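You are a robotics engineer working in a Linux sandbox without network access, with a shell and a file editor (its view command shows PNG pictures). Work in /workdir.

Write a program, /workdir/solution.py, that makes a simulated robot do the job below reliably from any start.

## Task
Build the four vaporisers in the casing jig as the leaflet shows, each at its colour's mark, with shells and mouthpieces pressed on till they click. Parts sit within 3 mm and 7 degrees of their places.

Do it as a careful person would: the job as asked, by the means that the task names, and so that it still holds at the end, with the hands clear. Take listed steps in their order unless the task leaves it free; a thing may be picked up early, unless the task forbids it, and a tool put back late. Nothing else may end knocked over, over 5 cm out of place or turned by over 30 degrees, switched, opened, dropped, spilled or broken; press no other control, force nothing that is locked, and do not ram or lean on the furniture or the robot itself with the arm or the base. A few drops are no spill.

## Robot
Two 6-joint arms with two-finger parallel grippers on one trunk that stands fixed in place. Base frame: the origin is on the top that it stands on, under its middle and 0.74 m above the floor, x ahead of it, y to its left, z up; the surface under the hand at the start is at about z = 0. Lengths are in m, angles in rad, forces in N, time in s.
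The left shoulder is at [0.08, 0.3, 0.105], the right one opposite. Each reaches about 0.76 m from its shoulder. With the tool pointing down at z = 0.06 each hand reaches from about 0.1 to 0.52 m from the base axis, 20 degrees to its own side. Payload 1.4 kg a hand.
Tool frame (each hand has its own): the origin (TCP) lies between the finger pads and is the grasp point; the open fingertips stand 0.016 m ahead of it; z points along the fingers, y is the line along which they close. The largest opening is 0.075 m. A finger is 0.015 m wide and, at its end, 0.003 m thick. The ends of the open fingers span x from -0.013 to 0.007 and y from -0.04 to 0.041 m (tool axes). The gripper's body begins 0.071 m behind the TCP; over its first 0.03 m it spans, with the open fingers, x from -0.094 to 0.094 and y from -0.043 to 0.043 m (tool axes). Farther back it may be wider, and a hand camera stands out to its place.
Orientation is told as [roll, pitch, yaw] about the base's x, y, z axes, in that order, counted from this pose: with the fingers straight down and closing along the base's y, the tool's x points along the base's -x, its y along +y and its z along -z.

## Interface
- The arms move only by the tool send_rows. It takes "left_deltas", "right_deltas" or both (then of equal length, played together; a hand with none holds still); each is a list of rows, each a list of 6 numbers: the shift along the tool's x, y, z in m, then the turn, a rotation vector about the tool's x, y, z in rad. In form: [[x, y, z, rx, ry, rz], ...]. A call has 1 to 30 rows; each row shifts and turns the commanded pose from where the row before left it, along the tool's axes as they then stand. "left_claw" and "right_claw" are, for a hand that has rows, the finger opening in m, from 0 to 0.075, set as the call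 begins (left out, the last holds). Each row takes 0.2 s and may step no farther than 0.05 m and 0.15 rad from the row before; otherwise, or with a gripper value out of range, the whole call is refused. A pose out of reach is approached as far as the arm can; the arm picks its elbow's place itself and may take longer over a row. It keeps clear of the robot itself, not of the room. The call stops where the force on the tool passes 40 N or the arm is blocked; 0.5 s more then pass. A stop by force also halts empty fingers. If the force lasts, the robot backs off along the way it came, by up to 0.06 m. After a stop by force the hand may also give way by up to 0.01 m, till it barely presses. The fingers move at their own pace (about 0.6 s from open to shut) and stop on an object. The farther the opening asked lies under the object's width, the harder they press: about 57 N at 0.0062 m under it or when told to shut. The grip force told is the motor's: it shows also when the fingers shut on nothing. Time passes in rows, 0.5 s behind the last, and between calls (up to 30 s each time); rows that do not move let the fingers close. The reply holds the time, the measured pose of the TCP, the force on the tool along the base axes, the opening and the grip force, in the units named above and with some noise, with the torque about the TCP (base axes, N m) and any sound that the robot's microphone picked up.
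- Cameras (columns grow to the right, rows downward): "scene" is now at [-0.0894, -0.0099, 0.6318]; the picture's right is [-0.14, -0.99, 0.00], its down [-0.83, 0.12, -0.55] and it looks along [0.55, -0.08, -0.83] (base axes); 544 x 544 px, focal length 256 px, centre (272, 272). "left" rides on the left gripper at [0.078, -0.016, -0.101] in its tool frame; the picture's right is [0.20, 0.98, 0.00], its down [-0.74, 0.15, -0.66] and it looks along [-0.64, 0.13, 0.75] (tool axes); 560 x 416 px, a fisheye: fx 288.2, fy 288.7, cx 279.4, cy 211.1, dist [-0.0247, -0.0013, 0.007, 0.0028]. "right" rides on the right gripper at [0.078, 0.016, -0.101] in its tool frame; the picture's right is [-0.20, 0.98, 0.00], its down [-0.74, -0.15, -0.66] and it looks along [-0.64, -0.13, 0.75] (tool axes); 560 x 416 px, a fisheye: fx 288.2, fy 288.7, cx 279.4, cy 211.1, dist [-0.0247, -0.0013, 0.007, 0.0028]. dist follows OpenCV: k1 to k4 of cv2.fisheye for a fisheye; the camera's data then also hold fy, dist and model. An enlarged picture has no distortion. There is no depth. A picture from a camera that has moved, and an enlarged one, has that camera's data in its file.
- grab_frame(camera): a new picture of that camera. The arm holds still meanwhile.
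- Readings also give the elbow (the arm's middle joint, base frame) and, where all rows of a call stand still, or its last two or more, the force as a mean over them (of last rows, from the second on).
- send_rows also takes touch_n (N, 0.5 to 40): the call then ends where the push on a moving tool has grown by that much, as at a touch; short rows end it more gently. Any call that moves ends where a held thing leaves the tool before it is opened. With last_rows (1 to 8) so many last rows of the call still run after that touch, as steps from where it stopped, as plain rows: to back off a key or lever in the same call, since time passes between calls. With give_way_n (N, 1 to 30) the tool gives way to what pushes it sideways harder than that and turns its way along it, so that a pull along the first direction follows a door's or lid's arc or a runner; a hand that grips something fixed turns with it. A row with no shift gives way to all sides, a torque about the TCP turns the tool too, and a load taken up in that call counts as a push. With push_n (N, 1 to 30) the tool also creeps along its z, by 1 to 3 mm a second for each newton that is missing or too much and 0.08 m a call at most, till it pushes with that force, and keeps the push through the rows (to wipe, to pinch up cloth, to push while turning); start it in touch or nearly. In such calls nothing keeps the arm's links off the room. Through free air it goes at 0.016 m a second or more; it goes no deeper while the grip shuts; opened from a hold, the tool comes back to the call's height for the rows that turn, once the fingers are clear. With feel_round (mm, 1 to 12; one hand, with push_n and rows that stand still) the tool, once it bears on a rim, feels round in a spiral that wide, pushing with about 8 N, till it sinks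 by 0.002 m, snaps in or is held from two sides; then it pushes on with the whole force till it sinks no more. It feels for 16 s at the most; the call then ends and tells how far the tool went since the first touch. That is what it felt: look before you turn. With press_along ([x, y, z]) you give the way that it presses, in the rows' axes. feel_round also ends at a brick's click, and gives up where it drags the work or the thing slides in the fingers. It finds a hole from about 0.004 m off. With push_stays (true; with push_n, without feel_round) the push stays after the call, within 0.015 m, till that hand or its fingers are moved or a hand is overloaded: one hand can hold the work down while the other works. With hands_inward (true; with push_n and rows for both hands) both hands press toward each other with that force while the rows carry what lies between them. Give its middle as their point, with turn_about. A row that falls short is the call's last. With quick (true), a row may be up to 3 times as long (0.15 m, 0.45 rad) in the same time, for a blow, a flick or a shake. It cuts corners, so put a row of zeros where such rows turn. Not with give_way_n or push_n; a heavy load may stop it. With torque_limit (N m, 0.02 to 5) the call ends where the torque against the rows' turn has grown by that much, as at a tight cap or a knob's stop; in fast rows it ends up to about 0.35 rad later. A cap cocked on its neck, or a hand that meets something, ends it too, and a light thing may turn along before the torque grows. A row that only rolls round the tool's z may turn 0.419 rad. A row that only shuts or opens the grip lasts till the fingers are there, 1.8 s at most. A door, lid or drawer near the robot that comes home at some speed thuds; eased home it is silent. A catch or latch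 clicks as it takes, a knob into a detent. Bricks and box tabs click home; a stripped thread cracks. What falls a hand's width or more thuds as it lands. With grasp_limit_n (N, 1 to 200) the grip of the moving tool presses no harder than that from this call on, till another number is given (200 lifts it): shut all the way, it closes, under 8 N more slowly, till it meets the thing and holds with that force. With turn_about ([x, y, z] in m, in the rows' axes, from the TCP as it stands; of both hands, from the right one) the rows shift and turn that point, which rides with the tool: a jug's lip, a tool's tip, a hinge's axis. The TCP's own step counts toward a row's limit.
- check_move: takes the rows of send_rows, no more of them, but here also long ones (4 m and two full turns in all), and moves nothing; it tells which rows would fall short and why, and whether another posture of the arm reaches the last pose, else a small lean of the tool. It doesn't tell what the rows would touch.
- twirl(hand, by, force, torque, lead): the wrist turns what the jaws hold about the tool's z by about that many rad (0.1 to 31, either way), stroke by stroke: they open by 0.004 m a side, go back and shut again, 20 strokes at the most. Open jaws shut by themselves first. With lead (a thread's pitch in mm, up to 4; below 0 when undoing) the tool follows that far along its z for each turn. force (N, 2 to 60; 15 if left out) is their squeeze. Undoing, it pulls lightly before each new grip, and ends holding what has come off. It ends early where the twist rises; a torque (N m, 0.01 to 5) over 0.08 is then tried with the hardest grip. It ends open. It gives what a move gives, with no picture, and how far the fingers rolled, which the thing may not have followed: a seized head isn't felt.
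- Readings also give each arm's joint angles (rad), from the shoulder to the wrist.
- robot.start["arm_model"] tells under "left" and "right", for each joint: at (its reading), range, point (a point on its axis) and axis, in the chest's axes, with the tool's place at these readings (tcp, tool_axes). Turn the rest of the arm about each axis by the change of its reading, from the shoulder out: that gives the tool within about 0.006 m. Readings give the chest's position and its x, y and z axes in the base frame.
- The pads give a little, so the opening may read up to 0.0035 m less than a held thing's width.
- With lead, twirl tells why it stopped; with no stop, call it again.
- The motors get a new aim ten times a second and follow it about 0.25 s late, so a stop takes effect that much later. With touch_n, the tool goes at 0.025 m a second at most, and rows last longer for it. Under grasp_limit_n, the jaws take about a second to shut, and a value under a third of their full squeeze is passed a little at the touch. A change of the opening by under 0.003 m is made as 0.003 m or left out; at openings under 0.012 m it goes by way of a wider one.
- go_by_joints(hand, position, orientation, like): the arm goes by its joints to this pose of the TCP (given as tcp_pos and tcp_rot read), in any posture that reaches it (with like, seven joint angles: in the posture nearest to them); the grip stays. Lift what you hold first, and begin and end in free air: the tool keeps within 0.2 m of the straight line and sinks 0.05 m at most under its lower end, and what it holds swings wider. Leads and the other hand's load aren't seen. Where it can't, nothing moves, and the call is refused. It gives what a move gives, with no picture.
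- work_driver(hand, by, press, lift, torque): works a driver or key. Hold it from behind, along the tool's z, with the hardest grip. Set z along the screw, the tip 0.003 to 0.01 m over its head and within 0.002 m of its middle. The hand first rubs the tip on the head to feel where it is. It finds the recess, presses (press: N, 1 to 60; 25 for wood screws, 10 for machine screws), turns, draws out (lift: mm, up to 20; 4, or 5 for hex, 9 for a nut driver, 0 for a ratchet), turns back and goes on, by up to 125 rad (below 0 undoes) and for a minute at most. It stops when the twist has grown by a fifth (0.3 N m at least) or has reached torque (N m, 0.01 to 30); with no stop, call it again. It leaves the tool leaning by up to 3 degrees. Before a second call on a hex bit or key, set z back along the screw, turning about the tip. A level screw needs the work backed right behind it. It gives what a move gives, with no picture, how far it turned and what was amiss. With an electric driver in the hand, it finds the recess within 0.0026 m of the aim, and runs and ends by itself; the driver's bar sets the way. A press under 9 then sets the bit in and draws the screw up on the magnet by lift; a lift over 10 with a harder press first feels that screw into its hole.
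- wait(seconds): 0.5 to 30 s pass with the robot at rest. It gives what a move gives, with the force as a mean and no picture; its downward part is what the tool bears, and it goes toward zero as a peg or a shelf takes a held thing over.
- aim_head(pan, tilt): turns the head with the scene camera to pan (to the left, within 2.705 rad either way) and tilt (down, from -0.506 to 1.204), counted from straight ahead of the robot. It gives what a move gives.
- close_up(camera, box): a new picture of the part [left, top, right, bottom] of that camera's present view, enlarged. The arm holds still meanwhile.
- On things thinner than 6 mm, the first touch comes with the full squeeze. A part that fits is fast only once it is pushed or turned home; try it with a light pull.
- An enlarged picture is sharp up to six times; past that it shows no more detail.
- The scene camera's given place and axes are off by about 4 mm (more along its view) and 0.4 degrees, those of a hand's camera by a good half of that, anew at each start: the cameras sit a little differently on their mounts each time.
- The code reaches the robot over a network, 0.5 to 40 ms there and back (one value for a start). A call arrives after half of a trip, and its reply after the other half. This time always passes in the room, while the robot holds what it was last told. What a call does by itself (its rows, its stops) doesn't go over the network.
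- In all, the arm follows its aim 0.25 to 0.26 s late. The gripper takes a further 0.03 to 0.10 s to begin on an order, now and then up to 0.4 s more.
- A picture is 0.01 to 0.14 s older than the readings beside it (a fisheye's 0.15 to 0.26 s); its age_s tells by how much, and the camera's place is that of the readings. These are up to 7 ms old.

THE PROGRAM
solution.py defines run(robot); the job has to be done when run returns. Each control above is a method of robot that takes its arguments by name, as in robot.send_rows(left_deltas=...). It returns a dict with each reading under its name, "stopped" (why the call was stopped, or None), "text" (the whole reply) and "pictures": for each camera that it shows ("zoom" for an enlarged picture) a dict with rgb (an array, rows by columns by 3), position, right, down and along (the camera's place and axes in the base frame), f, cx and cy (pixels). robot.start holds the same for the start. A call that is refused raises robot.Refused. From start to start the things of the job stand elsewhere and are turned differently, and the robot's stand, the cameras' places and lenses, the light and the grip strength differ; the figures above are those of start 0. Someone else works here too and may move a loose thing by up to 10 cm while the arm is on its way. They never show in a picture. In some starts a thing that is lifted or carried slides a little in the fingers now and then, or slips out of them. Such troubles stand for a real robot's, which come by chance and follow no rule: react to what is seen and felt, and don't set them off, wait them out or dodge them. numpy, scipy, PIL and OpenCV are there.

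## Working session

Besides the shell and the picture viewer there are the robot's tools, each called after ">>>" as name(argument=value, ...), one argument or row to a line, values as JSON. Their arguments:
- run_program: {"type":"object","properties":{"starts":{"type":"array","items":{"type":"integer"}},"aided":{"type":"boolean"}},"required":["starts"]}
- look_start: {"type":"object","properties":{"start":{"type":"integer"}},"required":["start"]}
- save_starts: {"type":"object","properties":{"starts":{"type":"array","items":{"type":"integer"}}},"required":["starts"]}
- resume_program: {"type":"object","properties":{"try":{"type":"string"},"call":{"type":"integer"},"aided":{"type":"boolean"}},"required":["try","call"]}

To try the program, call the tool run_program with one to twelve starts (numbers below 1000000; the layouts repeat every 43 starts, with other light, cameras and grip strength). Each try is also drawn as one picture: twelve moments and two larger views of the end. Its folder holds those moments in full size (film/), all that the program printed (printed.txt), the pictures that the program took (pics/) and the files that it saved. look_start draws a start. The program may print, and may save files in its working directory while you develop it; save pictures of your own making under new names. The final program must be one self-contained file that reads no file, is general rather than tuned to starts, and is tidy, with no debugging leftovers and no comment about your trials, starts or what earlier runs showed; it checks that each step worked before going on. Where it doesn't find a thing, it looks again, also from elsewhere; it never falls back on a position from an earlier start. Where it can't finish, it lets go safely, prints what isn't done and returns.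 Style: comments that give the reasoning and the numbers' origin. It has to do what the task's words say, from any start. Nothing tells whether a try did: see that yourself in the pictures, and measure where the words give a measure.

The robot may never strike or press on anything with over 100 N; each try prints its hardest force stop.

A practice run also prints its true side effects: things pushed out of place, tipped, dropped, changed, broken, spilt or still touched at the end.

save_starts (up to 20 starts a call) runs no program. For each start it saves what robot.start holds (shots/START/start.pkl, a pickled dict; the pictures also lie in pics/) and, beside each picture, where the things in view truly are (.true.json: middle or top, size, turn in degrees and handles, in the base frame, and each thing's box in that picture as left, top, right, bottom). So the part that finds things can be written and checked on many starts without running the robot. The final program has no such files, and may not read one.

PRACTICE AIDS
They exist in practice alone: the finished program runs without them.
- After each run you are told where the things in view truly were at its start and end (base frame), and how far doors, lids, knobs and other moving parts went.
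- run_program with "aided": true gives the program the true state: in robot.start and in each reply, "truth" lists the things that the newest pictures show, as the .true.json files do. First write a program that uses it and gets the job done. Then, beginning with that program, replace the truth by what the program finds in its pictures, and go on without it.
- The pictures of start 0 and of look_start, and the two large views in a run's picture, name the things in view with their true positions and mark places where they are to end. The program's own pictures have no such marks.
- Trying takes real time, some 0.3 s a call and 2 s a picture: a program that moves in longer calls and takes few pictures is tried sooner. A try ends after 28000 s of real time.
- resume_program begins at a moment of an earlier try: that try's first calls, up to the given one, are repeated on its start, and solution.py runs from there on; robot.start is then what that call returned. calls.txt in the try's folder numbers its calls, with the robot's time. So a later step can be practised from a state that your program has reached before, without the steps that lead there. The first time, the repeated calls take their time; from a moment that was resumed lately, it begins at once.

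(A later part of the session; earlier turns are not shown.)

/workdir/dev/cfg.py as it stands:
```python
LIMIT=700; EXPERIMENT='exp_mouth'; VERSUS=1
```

```bash
cd /workdir && cat src/c_parts.py src/d_view.py
```

```text
from b_shape import *  # DEV

# ---------------------------------------------------------------------------
# The things of the job. Sizes are in mm, measured from their outlines in enlarged pictures.
# A part's origin is the middle of its underside as built, z up, x along its length.
# ---------------------------------------------------------------------------
BODY = (38, 24, 9)  # length, width and corner radius of cap, shell and mouthpiece
SPIGOT = (33.6, 19.5, 6.7)  # what cap and mouthpiece push into the shell


def inset(outline, by):
    return tuple(size - k * by for size, k in zip(outline, (2, 2, 1)))


def cap_shape(paint):
    return Shape([Piece(paint, ring(0, *inset(BODY, 0.7)), ring(0.6, *BODY), ring(9.9, *BODY)),
                  Piece(paint, ring(9.9, *SPIGOT), ring(15.9, *SPIGOT), ring(17.4, *inset(SPIGOT, 1))),
                  hollow(paint, 17.4, 29, 14, 1.8, deep=1.4)])


def shell_shape(paint):
    return Shape([block(paint, 0, 61.9, *BODY), block(WHITE, 61.9, 67.1, *BODY), block(paint, 67.1, 73.2, *BODY),
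                  hollow(paint, 73.2, 33.9, 19.8, 7, deep=0.8), hollow(paint, 0, 33.9, 19.8, 7, facing=-1, deep=0.8)])


def mouthpiece_shape(paint):
    root, tip = (23.6, 11.1, 5), (22.8, 10.5, 5)
    return Shape([Piece(paint, ring(0, *inset(SPIGOT, 1.1)), ring(1.1, *SPIGOT), ring(5, *SPIGOT)),
                  Piece(paint, ring(5, *BODY), ring(12.7, *BODY), ring(19.3, *root)),
                  Piece(paint, ring(19.3, *root), ring(30.1, *tip), ring(31.5, *inset(tip, 1.4))),
                  hollow(paint, 0, 26, 13, 4, facing=-1), hollow(BLACK, 31.5, 8.1, 2.8, 1.3)])


def core_shape(_):
    """Battery towards -x, circuit board towards +x, pad and pin on top. The cell between
    battery and pad mirrors whatever is near, so it has no paint."""
    pad, battery = (31.5, 18.4, 8), (21.3, 13.1, 1.6)
    return Shape([Piece(WHITE, ring(38, *pad), ring(69.6, *pad), ring(70.5, *inset(pad, 0.9))),
                  Piece(BLUE, ring(3.4, *inset(battery, 1), x=-1.7), ring(4.4, *battery, x=-1.7),
                        ring(20.5, *battery, x=-1.7), ring(21.5, *inset(battery, 1), x=-1.7)),
                  filler(21.5, 38, 21.8, 13, 6, x=-1.1), block(BLACK, 0, 38, 1, 12.1, x=12.2),
                  block(WHITE, 70.5, 80, 2.3, 2.3, 1.1), hollow(WHITE, 70.5, 9.2, 9.2, 4.5)])


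def seal_shape(_):
    boss = (16, 9.6, 2.9)
    return Shape([block(WHITE, 0, 2.9, 32.2, 18.4, 6.8),
                  Piece(WHITE, ring(2.9, *boss), ring(13.1, *boss), ring(13.6, *inset(boss, 0.5))),
                  hollow(BLACK, 13.6, 3.4, 3.4, 1.65)], spacing=1.5 * MM)


PITCH = 62  # from nest to nest
PLATE = 6  # the jig's top
NEST = 5.9  # a nest's rim over the plate


def jig_shape():
    """x runs from the red to the purple nest, y away from the marks; z = 0 is the bench.
    The plate's sides mirror the mat, so only its top has edges."""
    pieces = [block(WHITE, PLATE - 0.1, PLATE, 263.2, 71.5, y=-6.05), filler(0, PLATE - 0.1, 263.2, 71.5, y=-6.05)]
    for k, colour in enumerate(COLOURS):
        x = (k - 1.5) * PITCH
        pieces += [block(BLACK, PLATE, PLATE + NEST, 52.1, 38.05, 4.3, x=x),
                   filler(PLATE + NEST, PLATE + NEST + 0.05, 41, 27, 10, x=x),
                   block(colour, PLATE - 0.1, PLATE + 0.05, 36, 12.9, x=x, y=-30.5)]
    return Shape(pieces, spacing=3 * MM)


JIG = jig_shape()

# Sections through a finger: z, x from, x to, inner and outer face counted from the opening.
FINGER = [(16, -7.2, 5.5, -0.1, 2.8), (-11.1, -30.9, 5.2, 0.85, 7.9), (-46, -62.3, 4.9, 3.0, 22.8),
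          (-56, -94, 4.9, 3.5, 26), (-75, -94, 4.9, 3.5, 26)]


def fingers_shape(opening):
    """The gripper as its own camera sees it, in the tool's frame."""
    pieces = [filler(-100, -71, 112, 90, x=-38)]
    for side in (1, -1):
        cuts = [np.array([(x, side * (opening / MM / 2 + y), z) for x in (x0, x1) for y in (y0, y1)]) * MM
                for z, x0, x1, y0, y1 in FINGER]
        pieces += [Piece(BLACK, *cuts[:2]), Piece(BLACK, *cuts[1:3]), Piece(MIXED, *cuts[2:], rough=True)]
    shape = Shape(pieces); shape.opening = float(opening); return shape  # DEV
    return Shape(pieces)


RACK = Shape([block(BLACK, 0, 4, 244, 40)]
             + [block(BLACK, 4, 20, 42, 28, 3, x=(k - 1.5) * PITCH) for k in range(4)], spacing=3 * MM)
LEAFLET = Shape([Piece(WHITE, ring(0, 424, 190, y=95), ring(258, 424, 4, y=152))], spacing=6 * MM)
LID_HANDLE = block(BLUE, 90, 111.3, 15.3, 55.2, 4)
LID = Shape([LID_HANDLE, filler(0, 92, 118, 200)], spacing=6 * MM)
POLE_FOOT = Shape([block(MIXED, 0, 45, 110, 110, 54)], spacing=1)
ARM_FOOT = Shape([block(MIXED, 0, 135, 72, 72, 30, x=4)], spacing=1)
UPPER_ARM = Shape([block(MIXED, 10, 300, 80, 80, 15)], spacing=1)
ARM_PLATE = Shape([block(BLACK, 0, 3, 72, 204)], spacing=1)


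class Kind:
    """A kind of part; heights are in mm over the jig's plate, angles in degrees.

    level: the height of its underside when built; entry: the same when it just clears what it goes onto.
    rests: the ways it may be found, as (turn from upright, how usual).
    lies: those in which it may be laid down, as (turn, cost); tips_back: tilts from which it falls upright.
    lean: the most that the tool may lean to build it in; lever: how far beside it the wrist may then be.
    drop: the fingers may come to rest on a rim, and let it fall, so far over its place.
    """

    def __init__(self, name, build, level, entry, rests, lies, tips_back=(), lean=31, lever=30, drop=0,
                 squeeze=200):
        self.name, self.level, self.rise = name, level * MM, (entry - level) * MM
        self.coloured, self.symmetric = build not in (core_shape, seal_shape), build is not core_shape
        self.shapes = {paint: build(paint) for paint in (COLOURS if self.coloured else [WHITE])}
        self.centre = next(iter(self.shapes.values())).centre
        self.rests = [(np.eye(3), 1.0)] + rests
        # (turn at rest, tilt at which it is let go, cost)
        self.ways_down = [(np.eye(3), 0.0, 0.3 * (not self.symmetric))] + [(R, 0.0, cost) for R, cost in lies] \
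            + [(np.eye(3), sign * tilt * DEG, tilt / 20) for tilt in tips_back for sign in (1, -1)]
        self.lean, self.lever, self.drop, self.squeeze = lean * DEG, lever * MM, drop * MM, squeeze


def sides(turn, degrees, weight):
    return [(turn(sign * degrees * DEG), weight) for sign in (1, -1)]


CAP = Kind("end cap", cap_shape, 0, NEST, [(rx(np.pi), 0.5), (rx(90 * DEG), 0.4)],
           sides(rx, 90, 2), tips_back=(15, 30), lean=50, lever=150, drop=4.5)
CORE = Kind("core", core_shape, 3, 17.2, sides(rx, 86, 1) + sides(rx, 69, 0.9) + sides(ry, 86, 0.8)
            + sides(ry, 67, 0.9), sides(rx, 86, 0), lean=60, lever=100)
SHELL = Kind("shell", shell_shape, 10, 82, [(rx(90 * DEG), 1), (ry(90 * DEG), 0.5), (rx(np.pi), 0.6)],
             sides(rx, 90, 0))
SEAL = Kind("top seal", seal_shape, 73.5, 83.2, [(rx(np.pi), 0.4), (rx(110 * DEG), 0.5)],
            sides(rx, 110, 2), tips_back=(15, 30), lever=150, drop=4.5, squeeze=10)
MOUTHPIECE = Kind("mouthpiece", mouthpiece_shape, 78.2, 86.5, [(rx(111 * DEG), 1), (rx(np.pi), 0.4)],
                  sides(rx, 111, 0), tips_back=(12, 24))
STEPS = (CAP, CORE, SHELL, SEAL, MOUTHPIECE)  # the leaflet's order


class Thing:
    """Something on the bench. T is its pose, None while it has not been found."""

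    def __init__(self, name, shape, T=None, kind=None, paint=None):
        self.name, self.shape, self.T, self.kind, self.paint = name, shape, T, kind, paint
        self.doubt = None  # covariance of T

    @property
    def middle(self):
        return apply(self.T, self.shape.centre)


def new_parts():
    return [Thing(f"{COLOURS[colour]} {kind.name}" if kind.coloured else kind.name,
                  kind.shapes[colour if kind.coloured else WHITE], None, kind, colour if kind.coloured else WHITE)
            for kind in STEPS for colour in COLOURS]
from b_shape import *  # DEV


# ---------------------------------------------------------------------------
# Pictures, and the fit of a shape's pose to the edges in one.
# ---------------------------------------------------------------------------
BENCH_RGB = np.array([0.66, 1.0, 0.85])  # the green mat, in the light that makes white white


def white_balance(rgb, otherwise=np.full(3, 1 / 120)):
    """Gains that bring the mat in this picture to BENCH_RGB; each camera has its own cast."""
    x = rgb.reshape(-1, 3).astype(float)
    r, g, b = x.T
    mat = (g > 1.2 * r) & (g > 1.02 * b) & (b > 1.05 * r) & (g > 40)
    return BENCH_RGB / np.median(x[mat], 0) if mat.mean() > 0.03 else otherwise


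def paints_of(colour):
    """How much each balanced colour looks like each paint, from 0 to 1.

    Ratios of the channels hardly change in shade. As (log R/G, log B/G) the mat lies at
    (-0.4, -0.15), red at (1.1, -0.1), yellow at (0.2, -1.3), blue at (-0.55, 0.6), purple
    at (0.45, 0.85) and greys at 0; the ramps lie about halfway between.
    """
    logs = np.log(np.maximum(colour, 0) + np.float32(0.04))
    a, b = logs[..., 0] - logs[..., 1], logs[..., 2] - logs[..., 1]
    light = logs.max(-1)
    red = ramp(a - np.abs(b), 0.15, 0.45)
    yellow = ramp(-b - np.maximum(a, 0), 0.3, 0.6)
    blue = np.minimum(ramp(b - 0.3 * a, 0.22, 0.5), ramp(-a, 0.0, 0.2))
    purple = np.minimum(np.minimum(ramp(b, 0.18, 0.42), ramp(a, -0.1, 0.1)), ramp(b - 0.5 * a, 0, 0.2))
    rest = np.maximum(1 - red - yellow - blue - purple, 0)
    bench = rest * ramp(-a, 0.16, 0.32) * ramp(light, -1.3, -0.95)
    grey = rest - bench
    return np.stack([bench, red, yellow, blue, purple, grey * ramp(light, -0.75, -0.4),
                     grey * ramp(-light, 0.1, 0.45), grey, light], -1)


def camera_pose(picture):
    u, _, v = np.linalg.svd(np.array([picture[k] for k in ("right", "down", "along")], float).T)
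    return pose(u @ v, picture["position"])


class View:
    """A picture with its camera. `C` is the best guess of the camera's true pose."""

    def __init__(self, picture, gains, C=None):
        self.image = picture["rgb"].astype(np.float32) * gains.astype(np.float32)
        self.size = np.array(self.image.shape[1::-1])
        self.f = np.array([picture["f"], picture.get("fy", picture["f"])])
        self.centre = np.array([picture["cx"], picture["cy"]]) - 0.5  # pixels count from their corner
        self.dist = picture.get("dist")
        self.C = camera_pose(picture) if C is None else C
        self.maps = {}
        self.made_of = picture, gains  # DEV

    def project(self, P):
        """Pixels of points given in the camera's frame."""
        P = np.asarray(P)
        if self.dist is None:
            return P[..., :2] / np.maximum(P[..., 2:], 1e-3) * self.f + self.centre
        r = np.linalg.norm(P[..., :2], axis=-1, keepdims=True) + 1e-12
        t = np.arctan2(r, P[..., 2:])
        t = t * np.polyval([*self.dist[::-1], 1], np.minimum(t, 1.2) ** 2)
        return P[..., :2] * t / r * self.f + self.centre

    def pixels(self, P):
        return self.project(apply(inv(self.C), P))

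    def rays(self, uv):
        xy = (np.asarray(uv, float) - self.centre) / self.f
        if self.dist is not None:
            r = np.linalg.norm(xy, axis=-1, keepdims=True) + 1e-12
            t = r
            for _ in range(3):
                t = r / np.polyval([*self.dist[::-1], 1], np.minimum(t, 1.2) ** 2)
            xy = xy * np.tan(np.minimum(t, 1.5)) / r
        return unit(np.concatenate([xy, np.ones_like(xy[..., :1])], -1))

    def on_plane(self, uv, z):
        d = self.rays(uv) @ self.C[:3, :3].T
        return self.C[:3, 3] + d * (z - self.C[2, 3]) / d[..., 2:]

    def inside(self, uv, margin=0):
        return ((uv >= margin) & (uv <= self.size - 1 - margin)).all(-1)

    def sample(self, uv):
        return cv2.remap(self.image, uv.astype(np.float32), None, cv2.INTER_LINEAR,
                         borderMode=cv2.BORDER_REPLICATE)

    def paint_map(self, step):
        """Paints of the picture shrunk `step` times."""
        if step not in self.maps:
            small = cv2.resize(self.image, None, fx=1 / step, fy=1 / step, interpolation=cv2.INTER_AREA)
            self.maps[step] = paints_of(small if step > 1 else cv2.GaussianBlur(small, (0, 0), 0.7))
        return self.maps[step]


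class Outline:
    """The edge points of a shape at pose T (camera frame) that the picture should show.

    Two rays, just either side of each point, tell which paints meet there, and whether
    one of the `others` (shape, pose) hides it. `key` is the paint whose map should step
    down along the normal where `sign` is 1, up where it is -1. With `plain`, any change of
    colour counts too, though less, and edges that no paint tells (`sign` 0) are taken in.
    """

    def __init__(self, view, shape, T, others=(), most=260, plain=False):
        eye = inv(T)[:3, 3]
        sight = unit(eye - shape.points)
        f1, f2 = (shape.n1 * sight).sum(1), (shape.n2 * sight).sum(1)
        chosen = np.flatnonzero(shape.exact & ((f1 * f2 < 0) | ((f1 > 0) & (f2 > 0) & shape.crease)))
        P = apply(T, shape.points[chosen])
        chosen = chosen[view.inside(view.project(P), 4) & (P[:, 2] > 0.02)]
        if len(chosen) > 2 * most:
            chosen = chosen[np.linspace(0, len(chosen) - 1, 2 * most).astype(int)]
        P = apply(T, shape.points[chosen])
        uv, depth = view.project(P), np.linalg.norm(P, axis=1)
        run = unit(view.project(P + 1e-4 * shape.tangents[chosen] @ T[:3, :3].T) - uv)
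        normal = run[:, ::-1] * (1, -1)
        aside = np.maximum(1.5, 0.35 * MM * view.f[0] / depth)[:, None] * normal
        rays = view.rays(np.vstack([uv - aside, uv + aside]))
        own, piece = shape.hit(T, rays)
        paint = np.where(np.isinf(own), BENCH, shape.paints[piece])
        met, depths = own.copy(), np.tile(depth, 2)
        for other, pose_ in others:
            centre = apply(pose_, other.centre)
            near = np.flatnonzero(np.linalg.norm(np.cross(rays, centre), axis=1) < other.radius)
            if len(near):
                t, piece = other.hit(pose_, rays[near])
                closer = t < met[near]
                met[near[closer]], paint[near[closer]] = t[closer], other.paints[piece[closer]]
        in_front = (met < depths - 4 * MM).reshape(2, -1)
        hidden = in_front.all(0) | (in_front & (met < own).reshape(2, -1)).any(0)
        mine = np.isfinite(own).reshape(2, -1)
        before, after = paint.reshape(2, -1)
        # The more telling paint is the key: a colour before the mat; black is told by lightness.
        rank = np.array([2, 3, 3, 3, 3, 1, 0, 0])
        first = rank[before] + 0.5 * mine[0] >= rank[after] + 0.5 * mine[1]
        key, sign = np.where(first, before, after), np.where(first, 1, -1)
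        grey = rank[key] < 3
        key[grey & ((before == BLACK) | (after == BLACK))] = LIGHT
        sign[(before == after) | (grey & ((before == MIXED) | (after == MIXED)))] = 0
        keep = np.flatnonzero(~hidden & mine.any(0) & ((sign != 0) | plain))
        self.points, self.uv, self.normal = shape.points[chosen[keep]], uv[keep], normal[keep]
        self.key, self.sign = key[keep], sign[keep]
        self.view, self.plain = view, plain

    def __len__(self):
        return len(self.points)

    def move(self, T):
        self.uv = self.view.project(apply(T, self.points))

    def search(self, reach):
        """Offset (px) along each normal to the best edge within reach, and its strength."""
        w = 2 if reach < 5 else int(2 + reach / 5)
        s = np.arange(-reach - w - 1, reach + w + 2)
        line = self.uv[:, None] + s[None, :, None] * self.normal[:, None]
        side = self.normal[:, None, ::-1] * (1, -1)
        colour = sum(self.view.sample(line + k * side) for k in (-1, 0, 1)) / 3
        n = np.arange(len(self))
        levels = np.dstack([paints_of(colour)[n, :, self.key], np.log(np.maximum(colour, 0) + 0.15)])
        total = np.cumsum(np.pad(levels, ((0, 0), (1, 0), (0, 0))), 1)
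        at = np.arange(w + 1, len(s) - w - 1)
        steps = (total[:, at] - total[:, at - w] - total[:, at + w + 1] + total[:, at + 1]) / w
        step = np.tanh(1.2 * steps[..., 0] * (self.sign * np.where(self.key == LIGHT, 1.6, 1))[:, None])
        if self.plain:
            step = np.maximum(step, 0) + 0.5 * np.tanh(4 * np.abs(steps[..., 1:]).max(2))
        step *= self.view.inside(line[:, at], 1)
        best = (step * np.exp(-0.5 * (s[at] / (reach + 1.0)) ** 2)).argmax(1)
        strength, i = step[n, best], at[best]
        # The paint maps are not linear in a blurred edge; its true place is where the
        # colour itself changes fastest.
        window = colour[n[:, None], i[:, None] + np.arange(-3, 4)]
        change = np.diff(window, axis=1) @ unit(window[:, -1] - window[:, 0])[..., None]
        weight = np.maximum(change[..., 0] - 0.4 * change.max(1), 0) + 1e-9
        return s[i] + weight @ np.arange(-2.5, 3) / weight.sum(1), strength

    def slide(self, reach, spread_px=None):
        """The shift of the whole outline (px) that suits the paint maps best, and how well."""
        step = int(np.clip(round(reach / 16), 1, 6))
        maps = self.view.paint_map(step)
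        use = np.flatnonzero(self.sign)[::max(1, len(self) // 120)]
        k = np.arange(-(reach // step), reach // step + 1, dtype=np.int32)
        du, dv = (g.ravel() for g in np.meshgrid(k, k))
        score = 0
        for way in (-1, 1):
            u, v = np.round((self.uv[use] + 0.5) / step - 0.5 + way * 1.6 * self.normal[use]).astype(np.int32).T
            values = maps[np.clip(v[:, None] + dv, 0, maps.shape[0] - 1),
                          np.clip(u[:, None] + du, 0, maps.shape[1] - 1), self.key[use, None]]
            score = score - way * self.sign[use, None] * values
        score = np.clip(score, -1, 1).mean(0)
        best = (score - 0.05 * (du * du + dv * dv) * (step / reach) ** 2).argmax()
        return np.array([du[best], dv[best]]) * step, score[best]


class Fit:
    """Pose T of a shape in the camera's frame, from a guess with covariance `prior`.

    `support` is the share of its outline that is found on an edge, `info` what the picture
    alone tells about the pose (inverse covariance), `count` the number of points in view.
    """

    def __init__(self, view, shape, guess, prior, others=(), slack=3 * MM, start=None, most=260, fine=True):
        self.args = view, shape, guess, prior, others, slack  # DEV
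        self.T = guess.copy() if start is None else start.copy()
        self.support, self.sharpness, self.count = 0.0, 0.0, 0
        self.info = np.zeros((6, 6))
        middle = apply(self.T, shape.centre)
        depth = norm(middle) if shape.radius < 0.06 else max(0.6 * norm(middle), 0.1)
        scale = view.f[0] / depth
        reach = int(np.clip(slack * scale, 3, 100))
        if reach > 14:
            outline = Outline(view, shape, self.T, others, most)
            if len(outline) < 12:
                return
            duv = outline.slide(reach)[0]
            uv = outline.uv.mean(0)
            distance = np.linalg.norm(apply(self.T, outline.points), axis=1).mean()
            self.T[:3, 3] += (view.rays(uv + duv) - view.rays(uv)) * distance
            reach = int(np.clip(reach / 3, 10, 20))
        # Light and shade make an outline look some 0.2 mm larger or smaller all round, which
        # passes for a shift along the line of sight. That share is taken out again at the end.
        swell = np.r_[middle * 0.2 * MM / shape.radius, 0, 0, 0]
        belief = np.linalg.inv(prior + np.outer(swell, swell))
        reaches = [reach] * 2 + [r for r in (12, 8, 5) if r < reach] + [3] * (2 + fine)
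        for k, reach in enumerate(reaches):
            plain = fine and k >= 2 and reach <= max(5, MM * scale)  # else any edge nearby would do
            if k % 2 == 0 or k == len(reaches) - 1 or plain > outline.plain:
                outline = Outline(view, shape, self.T, others, most, plain)
            if len(outline) < 12:
                if plain or not fine:
                    return
                continue
            outline.move(self.T)
            offset, strength = outline.search(reach)
            target = outline.uv + offset[:, None] * outline.normal
            found = ramp(strength, 0.18, 0.45)
            for width in (0.6, 0.35, 0.25):
                P = apply(self.T, outline.points)
                uv = view.project(P)
                slope = np.stack([((view.project(P + 1e-5 * e) - uv) * outline.normal).sum(1)
                                  for e in np.eye(3)], 1) / 1e-5
                J = np.hstack([slope, np.cross(P - self.T[:3, 3], slope)])
                miss = ((target - uv) * outline.normal).sum(1)
                soft = max(reach * width, 0.2 * MM * scale)
                weight = found / (1 + (miss / soft) ** 2) ** 2
                # Neighbouring points share their errors: count them as 40 independent ones,
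                # each off by the blur (0.35 px) and the model's own error (0.1 mm).
                weight *= min(1, 40 / len(miss)) / (0.35 ** 2 + (0.1 * MM * scale) ** 2 + 0.1 * (reach - 3))
                info, pull = (J.T * weight) @ J, (J.T * weight) @ miss
                self.T = nudge(self.T, np.linalg.solve(info + belief, pull + belief @ gap(self.T, guess)))
        self.T = nudge(self.T, -swell * (swell @ belief @ gap(guess, self.T)))
        self.info = info - np.outer(info @ swell, info @ swell) / (1 + swell @ info @ swell)
        self.count = len(outline)
        share = np.where(outline.sign == 0, 0.15, 1)  # a crease shows only in some lights
        self.support = float(np.average(found * (np.abs(miss) < max(1.5, 0.45 * MM * scale)), weights=share))
        self.sharpness = float(np.average(found * np.exp(-(miss / max(0.8, 0.3 * MM * scale)) ** 2), weights=share))
        self.outline, self.miss, self.found = outline, miss, found  # DEV
```

```bash
cd /workdir && cat src/e_find.py src/devlog.py
```

```text
from c_parts import *  # DEV
from d_view import *  # DEV


def find_jig(view):
    """The jig's pose from a picture of the bench, or None."""
    cell = 3 * MM
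    x, y = np.meshgrid(np.arange(0.1, 0.5, cell), np.arange(-0.55, 0.55, cell), indexing="ij")
    uv = view.pixels(np.stack([x, y, np.full_like(x, 6 * MM)], -1))
    flat = paints_of(view.sample(uv)) * view.inside(uv)[..., None]
    best = (0, None)
    for yaw in np.arange(-120, -59, 3) * DEG:
        score = 0
        for k, colour in enumerate(COLOURS):
            for paint, across, size in ((colour, -30, (3, 9)), (BLACK, 16, (2, 12)), (BLACK, -16, (2, 12))):
                d = rz(yaw) @ [(k - 1.5) * 62 * MM, across * MM, 0] / cell
                mean = cv2.blur(flat[..., paint], size[::-1])
                moved = cv2.warpAffine(mean, np.float32([[1, 0, -d[1]], [0, 1, -d[0]]]), mean.shape[::-1])
                score = score + moved * (1 if paint == colour else 0.25)
        at = np.unravel_index(score.argmax(), score.shape)
        best = max(best, (score[at], (x[at], y[at], yaw)), key=lambda b: b[0])
    if best[0] < 2.2:
        return None
    x, y, yaw = best[1]
    return pose(rz(yaw), (x, y, 0))


def locate(view, shape, guess, prior, others=(), slack=3 * MM, **options):
    """A Fit with poses and covariance in the world's frame; its result is in `world`."""
    back = inv(view.C)
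    R = turn6(back[:3, :3])
    fit = Fit(view, shape, back @ guess, R @ prior @ R.T, [(o.shape, back @ o.T) for o in others], slack, **options)
    fit.world = view.C @ fit.T
    return fit


def draw(canvas, view, shape, T, step, corner=(0, 0), label=None):
    """Paints a shape at world pose T into a picture shrunk `step` times, far pieces first."""
    M = inv(view.C) @ T
    eye = inv(M)[:3, 3]
    for piece in sorted(shape.pieces, key=lambda p: -(abs(eye[2] - np.clip(eye[2], *p.span))
                                                      + 0.01 * norm(eye - p.middle))):
        P = apply(M, piece.corners)
        if P[:, 2].min() > 0.01:
            uv = (view.project(P) + 0.5) / step - 0.5 - corner
            hull = cv2.convexHull(np.clip(uv * 16, -1e6, 1e6).astype(np.int32))
            cv2.fillConvexPoly(canvas, hull, int(piece.paint if label is None else label), cv2.LINE_8, 4)


def resting(shape, R, xy, floor=0.0):
    """The pose with turn R that has its middle over xy and its lowest corner on the floor."""
    return pose(R, (*(xy - (R @ shape.centre)[:2]), floor - (shape.corners @ R[2]).min()))


class Search:
    """Looks for parts in a view, by what they would add to a drawing of the things known.

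    Each patch of paint that the drawing lacks is compared with every way a missing part
    can lie. The best few are fitted to the edges, and the one that explains most is kept.
    `flat` things lie under parts; `screens` may hide them; `zone` tells where parts can be.
    """

    def __init__(self, view, flat, screens, zone, distance):
        self.view, self.flat, self.screens, self.zone = view, list(flat), list(screens), zone
        self.step = max(1, round(1.3 * MM * view.f[0] / distance))
        self.paints = view.paint_map(self.step)
        self.parts = []

    def floor(self, P):
        """What a part at P most likely stands on: the jig's plate or the bench."""
        x, y, _ = apply(inv(self.flat[0].T), P)
        return PLATE * MM * (JIG.low[0] < x < JIG.high[0] and JIG.low[1] < y < JIG.high[1])

    def gains(self):
        """For each paint, what a pixel gains by being drawn in it instead of as it is."""
        view, size = self.view, self.paints.shape[:2]
        labels, front, blind = (np.zeros(size, np.uint8) for _ in range(3))
        for thing in self.flat + sorted(self.parts, key=lambda t: -norm(t.middle - view.C[:3, 3])):
            draw(labels, view, thing.shape, thing.T, self.step)
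        for things, canvas in ((self.parts, front), (self.screens, blind)):
            for thing in things:
                draw(canvas, view, thing.shape, thing.T, self.step, label=1)
        now = np.take_along_axis(self.paints, labels[..., None], 2)
        gain = self.paints[..., :LIGHT] - now
        # Where a known part is drawn, a new one may as well lie behind it.
        gain[front > 0] = np.maximum(gain[front > 0], -0.15)
        gain[blind > 0] = np.minimum(gain[blind > 0], 0) * 0.3
        return gain

    def patches(self, gain, paint):
        """Box and area of each unexplained patch of a paint."""
        mask = cv2.morphologyEx((gain[..., paint] > 0.5).astype(np.uint8), cv2.MORPH_OPEN, np.ones((3, 3)))
        _, _, stats, centres = cv2.connectedComponentsWithStats(mask)
        for (x, y, w, h, area), centre in zip(stats[1:], centres[1:]):
            P = self.view.on_plane((centre + 0.5) * self.step - 0.5, 15 * MM)
            pixel = norm(P - self.view.C[:3, 3]) * self.step / self.view.f[0]
            if 50 < area * (pixel / MM) ** 2 < 9000 and self.zone(P):
                yield (x, y, w, h), area

    def template(self, shape, T):
        """A small drawing of the shape, and where its corner lies."""
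        uv = (self.view.pixels(apply(T, shape.corners)) + 0.5) / self.step - 0.5
        corner = np.floor(uv.min(0)).astype(int) - 3
        size = np.minimum(np.ceil(uv.max(0)).astype(int) + 4 - corner, 400)
        canvas = np.zeros(size[::-1], np.uint8)
        draw(canvas, self.view, shape, T, self.step, corner)
        return canvas, corner

    @staticmethod
    def window(gain, corner, size):
        out = np.zeros((size[1], size[0], gain.shape[2]), np.float32)
        low, high = np.maximum(corner, 0), np.minimum(corner + size, gain.shape[1::-1])
        if (high > low).all():
            (a, b), (c, d) = low - corner, high - corner
            out[b:d, a:c] = gain[low[1]:high[1], low[0]:high[0]]
        return out

    def scores(self, gain, part, canvas, low, size):
        """The gain of a drawing at each place in a window, less the same paint just outside it."""
        area = self.window(gain, low, size)
        rim = cv2.dilate((canvas > 0).astype(np.uint8), np.ones((5, 5))) > (canvas > 0)
        layers = [(np.maximum(area[..., part.paint], 0), -0.6 * rim)]
        layers += [(area[..., p], canvas == p) for p in set(part.shape.paints)]
        return sum(cv2.matchTemplate(np.ascontiguousarray(a), b.astype(np.float32), cv2.TM_CCORR) for a, b in layers)

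    def guesses(self, gain, part, box, area):
        """The best place and heading for each way the part can lie on a patch."""
        view, shape = self.view, part.shape
        centre = (np.array(box[:2]) + np.array(box[2:]) / 2) * self.step
        for rest, usual in part.kind.rests:
            half = part.kind.symmetric and abs(rest[2, 2]) > 0.99
            height = resting(shape, rest, np.zeros(2))[2, 3] + (rest @ shape.centre)[2]
            floor = self.floor(view.on_plane(centre, height))
            height += floor
            xy = view.on_plane(centre, height)[:2]
            found = []
            for yaw in np.arange(0, 180 if half else 360, 15) * DEG:
                T = resting(shape, rz(yaw) @ rest, xy, floor)
                canvas, corner = self.template(shape, T)
                if (canvas == part.paint).sum() > 5 * area:
                    continue
                v, u = np.nonzero(canvas == part.paint)
                if len(u) == 0:
                    continue
                # Slide it so that its main paint covers the patch, or any piece of a larger one.
                play = np.abs(np.array(box[2:]) - (np.ptp(u), np.ptp(v))) // 2 + 4
                low = np.array(box[:2]) + np.array(box[2:]) // 2 - ((u.min() + u.max()) // 2, (v.min() + v.max()) // 2) - play
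                scores = self.scores(gain, part, canvas, low, 2 * play + canvas.shape[::-1])
                _, score, _, at = cv2.minMaxLoc(scores)
                moved = view.on_plane(centre + (low + at - corner) * self.step, height)[:2]
                found.append((score * (0.9 + 0.1 * usual), yaw, usual, resting(shape, rz(yaw) @ rest, moved, floor)))
            found.sort(key=lambda f: -f[0])
            other = [f for f in found if abs(wrap(f[1] - found[0][1], np.pi if half else 2 * np.pi)) > 50 * DEG]
            for score, _, usual, T in found[:1] + other[:1]:
                yield score, part, usual, T

    def shading(self, shape, T, canvas, corner):
        """Correlation of the picture's lightness with the rule that tops are light and hollows dark."""
        v, u = np.nonzero(canvas)
        uv = np.stack([u, v], 1) + corner
        uv = uv[((uv >= 0) & (uv < self.paints.shape[1::-1])).all(1)][::max(1, len(uv) // 400)]
        rays = self.view.rays((uv + 0.5) * self.step - 0.5)
        M = inv(self.view.C) @ T
        depth, piece = shape.hit(M, rays)
        use = np.isfinite(depth) & (shape.paints[piece] == shape.paints[0])
        if use.sum() < 20:
            return 0.0
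        P = apply(inv(M), rays[use] * depth[use, None])
        normals = np.stack([shape.distance(P + 1e-5 * e) - shape.distance(P - 1e-5 * e) for e in np.eye(3)], 1)
        model = np.where([shape.pieces[i].dark for i in piece[use]], -0.6, unit(normals) @ T[2, :3])
        light = self.paints[uv[use, 1], uv[use, 0], LIGHT]
        model, light = model - model.mean(), light - light.mean()
        return float(model @ light / np.sqrt((model @ model + 0.02 * len(P)) * (light @ light + 0.005 * len(P))))

    def judge(self, gain, part, usual, T):
        """Fits a guess to the edges. Returns how likely it is beside other readings, how well it
        suits the picture (about 3.4 for a part in plain view, under 2.5 for a false one), and its pose."""
        near = [t for t in self.flat + self.parts + self.screens
                if t in self.screens or norm(t.middle - T[:3, 3]) < t.shape.radius + 0.15]
        loose = 7 if part.kind is CORE and T[2, 2] < 0.9 else 0.7
        fit = locate(self.view, part.shape, T, spread([4, 4, loose * 0.6], [loose, loose, 10]), near, 4 * MM,
                     most=120, fine=False)
        canvas, corner = self.template(part.shape, fit.world)
        size = np.array(canvas.shape[::-1])
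        score = float(self.scores(gain, part, canvas, corner, size)[0, 0])
        if score < 0.2 * max((canvas > 0).sum(), 10) or not self.zone(apply(fit.world, part.shape.centre)):
            return -np.inf, 0.0, T
        match = np.take_along_axis(self.window(self.paints, corner, size), canvas[..., None], 2)[canvas > 0].mean()
        back = inv(self.view.C)
        lines = Outline(self.view, part.shape, fit.T, [(t.shape, back @ t.T) for t in near], 150, plain=True)
        creases = lines.search(1)[1][lines.sign == 0] if len(lines) else []
        suits = (match + fit.support + (np.mean(creases) if len(creases) > 8 else 0.4)
                 + self.shading(part.shape, fit.world, canvas, corner))
        area = score * (self.step * norm(fit.T[:3, 3]) / self.view.f[0] / MM) ** 2
        return np.log(area) + suits + 0.5 * fit.sharpness + 0.7 * usual, suits, fit.world

    def run(self, missing, known=()):
        """Gives each missing part that is seen its pose; returns those parts."""
        self.parts, missing, readings, found = list(known), list(missing), {}, []
        while missing:
            gain, options = self.gains(), []
            for paint in {part.paint for part in missing}:
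                kinds = {p.kind: p for p in missing if p.paint == paint}
                for box, area in self.patches(gain, paint):
                    key = (paint, *box, area)
                    if key not in readings:
                        guesses = sorted((g for p in kinds.values() for g in self.guesses(gain, p, box, area)),
                                         key=lambda g: -g[0])
                        readings[key] = [(*self.judge(gain, *g[1:]), g[1].kind) for g in guesses[:8]
                                         if g[0] > max(0.62 * guesses[0][0], 0.2 * area)]
                    options += [(likely, T, kinds[kind], key) for likely, suits, T, kind in readings[key]
                                if kind in kinds and suits > 2.45]
            if not options:
                break
            _, T, part, key = max(options, key=lambda option: option[0])
            part.T, readings[key] = T, []
            missing.remove(part)
            self.parts.append(part)
            found.append(part)
            # Readings of other patches that this part has just explained are void.
            for key, old in list(readings.items()):
                if any(norm(apply(r[2], r[3].centre) - part.middle) < 0.06 for r in old):
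                    del readings[key]
        return found
"""Development logging; not part of the solution."""
import os, pickle, time, re, sys, io
import numpy as np, cv2
np.set_printoptions(precision=2, suppress=True, linewidth=200)
ON=False; n=0; clock=0.0; T0=time.time(); file=None; CFG={}; calls=0; ROBOT=None
class OverTime(BaseException): pass
class Proxy:
    def __init__(s,robot): s._r=robot; s.start=robot.start; s.Refused=robot.Refused
    def __getattr__(s,name):
        f=getattr(s._r,name)
        def call(**k):
            global calls,clock
            if time.time()-T0>CFG['LIMIT']: raise OverTime()
            r=f(**k); calls+=1; clock=r.get('clock',clock); s.last=r
            return r
        return call
def begin(robot):
    global ON,file,ROBOT
    ON=True; file=open('dev.txt','w'); os.makedirs('fits',exist_ok=True)
    exec(open('/workdir/dev/cfg.py').read(),CFG); ROBOT=Proxy(robot); return ROBOT
def say(*a):
    if ON: print('%4.0f %4.0f'%(clock,time.time()-T0),*a,file=file,flush=True)
def reply(arm):
    for l in arm.reply['text'].split('\n'):
        if not re.match(r'(left|right)[_ ](tcp|ft|mean|gripper|grasp|joint|elbow)|clock|chest|head|stops so far',l): say('   !',l[:260])
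    if ON: pickle.dump((calls,arm.hand,arm.aim,{k:v for k,v in arm.reply.items() if k not in('pictures','truth')}),open('replies.pkl','ab'))
def six(d): return '(%s)mm (%s)deg'%(' '.join('%.1f'%(x*1e3) for x in d[:3]),' '.join('%.1f'%np.degrees(x) for x in d[3:]))
def registry():
    import c_parts as c
    R={k:getattr(c,k) for k in dir(c) if isinstance(getattr(c,k),(c.Shape,c.Kind))}
    for k,kind in list(R.items()):
        if isinstance(kind,c.Kind): R.update({f'{k}.{p}':s for p,s in kind.shapes.items()})
    return R
def _view(pic,gains,C):
    from d_view import View
    return View(pic,gains,C)
def dump(obj,path):
    import c_parts as c, d_view
    names={id(v):k for k,v in registry().items()}
    class P(pickle.Pickler):
        def persistent_id(s,o):
            if id(o) in names: return names[id(o)]
            if isinstance(o,Proxy): return 'ROBOT'
            if isinstance(o,c.Shape) and hasattr(o,'opening'): return 'fingers %r'%o.opening
        def reducer_override(s,o):
            if isinstance(o,d_view.View): return _view,(*o.made_of,o.C)
            if isinstance(o,d_view.Outline): return int,()
            return NotImplemented
    with open(path,'wb') as f: P(f).dump(obj)
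def load(path):
    import c_parts as c
    R=registry()
    class U(pickle.Unpickler):
        def persistent_load(s,k): return ROBOT if k=='ROBOT' else c.fingers_shape(float(k.split()[1].replace('np.float64(','').strip(')'))) if k.startswith('fingers') else R[k]
    return U(open(path,'rb')).load()
def checkpoint(tag,*state):
    if ON and CFG.get('CHECK',1): dump(state,'ck%04d.pkl'%calls); say('   CK',calls,tag)
def resume():
    global calls
    calls=int(re.search(r'ck(\d+)',CFG['RESUME']).group(1)); return load('/workdir/runs/'+CFG['RESUME'])
def picture(view): return np.ascontiguousarray(np.clip(view.image*125,0,255).astype('u1')[...,::-1])
def overlay(im,fits):
    for f in fits:
        if hasattr(f,'outline') and f.count:
            f.outline.move(f.T)
            for (u,v),m,g in zip(f.outline.uv,f.miss,f.found):
                cv2.circle(im,(int(u*16),int(v*16)),14,(255,0,255) if g>.5 and abs(m)<2 else (0,255,255),-1,cv2.LINE_AA,4)
    return im
def fit(view,fits,tag):
    global n
    if not ON: return
    fits=fits if isinstance(fits,(list,tuple)) else [fits]
    im=overlay(picture(view),fits)
    n+=1; cv2.putText(im,'%d %s %.0fs'%(n,tag,clock),(4,16),0,0.5,(255,255,255),1,cv2.LINE_AA)
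    cv2.imwrite('fits/%03d.jpg'%n,im,[1,88])
    dump((tag,view,fits),'fits/%03d.pkl'%n)
    say('   #%d'%n,tag,' '.join('sup %.2f n %d'%(f.support,f.count) for f in fits))
def scene(view,parts,*more):
    if not ON: return
    global n
    from d_view import Outline,inv
    im=picture(view)
    for p in parts:
        if p.T is not None:
            for u,v in Outline(view,p.shape,inv(view.C)@p.T,most=60).uv: cv2.circle(im,(int(u*16),int(v*16)),14,(255,0,255),-1,cv2.LINE_AA,4)
    n+=1; cv2.imwrite('fits/%03d.jpg'%n,im,[1,88]); dump(('scene',view,parts,*more),'fits/%03d.pkl'%n)
    say('   #%d scene; missing'%n,[p.name for p in parts if p.T is None])
def start_number(): return int(re.search(r'start(\d+)',os.getcwd()).group(1))
def choose(job): return [job.nests[k] for k in CFG.get('NESTS',{}).get(start_number(),range(4))]
def truth(name=''):
    """aided runs: what the newest pictures show"""
    return [(t['name'],t['centre'],t.get('tilt'),t.get('yaw')) for t in ROBOT.last.get('truth') or [] if name in t['name']][:2]
def own(A,B):
    """B seen from A, in A's axes"""
    from a_geom import gap,turn6
    return six(turn6(A[:3,:3].T)@gap(A,B))
_probe={}
def offset(kind):
    from a_geom import shift
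    todo=_probe.setdefault(kind.name,list(CFG.get('PROBE',{}).get(kind.name,[])))
    return shift(todo[0][0]*1e-3,todo[0][1]*1e-3) if todo else shift()
def probing(kind,met):
    todo=_probe.get(kind.name)
    if todo: say('   PROBE',kind.name,todo.pop(0),'MET' if met else 'in'); return True
def versus(arm,tag):
    """aided: the held part as reckoned, and truly"""
    from a_geom import apply
    if not CFG.get('VERSUS'): return
    T=arm.tool@arm.in_hand; c=apply(T,arm.held.shape.centre); v=arm.look(apply(T,arm.held.shape.corners),0.02); fit(v,[],tag)
    t=min(ROBOT.last.get('truth') or [],key=lambda t:np.linalg.norm(np.array(t['centre'])-c),default=None)
    if t: say('   versus',tag,(c*1e3).round(1),'tilt %.1f'%np.degrees(np.arccos(T[2,2])),'true',t['centre'],t.get('tilt'))
```

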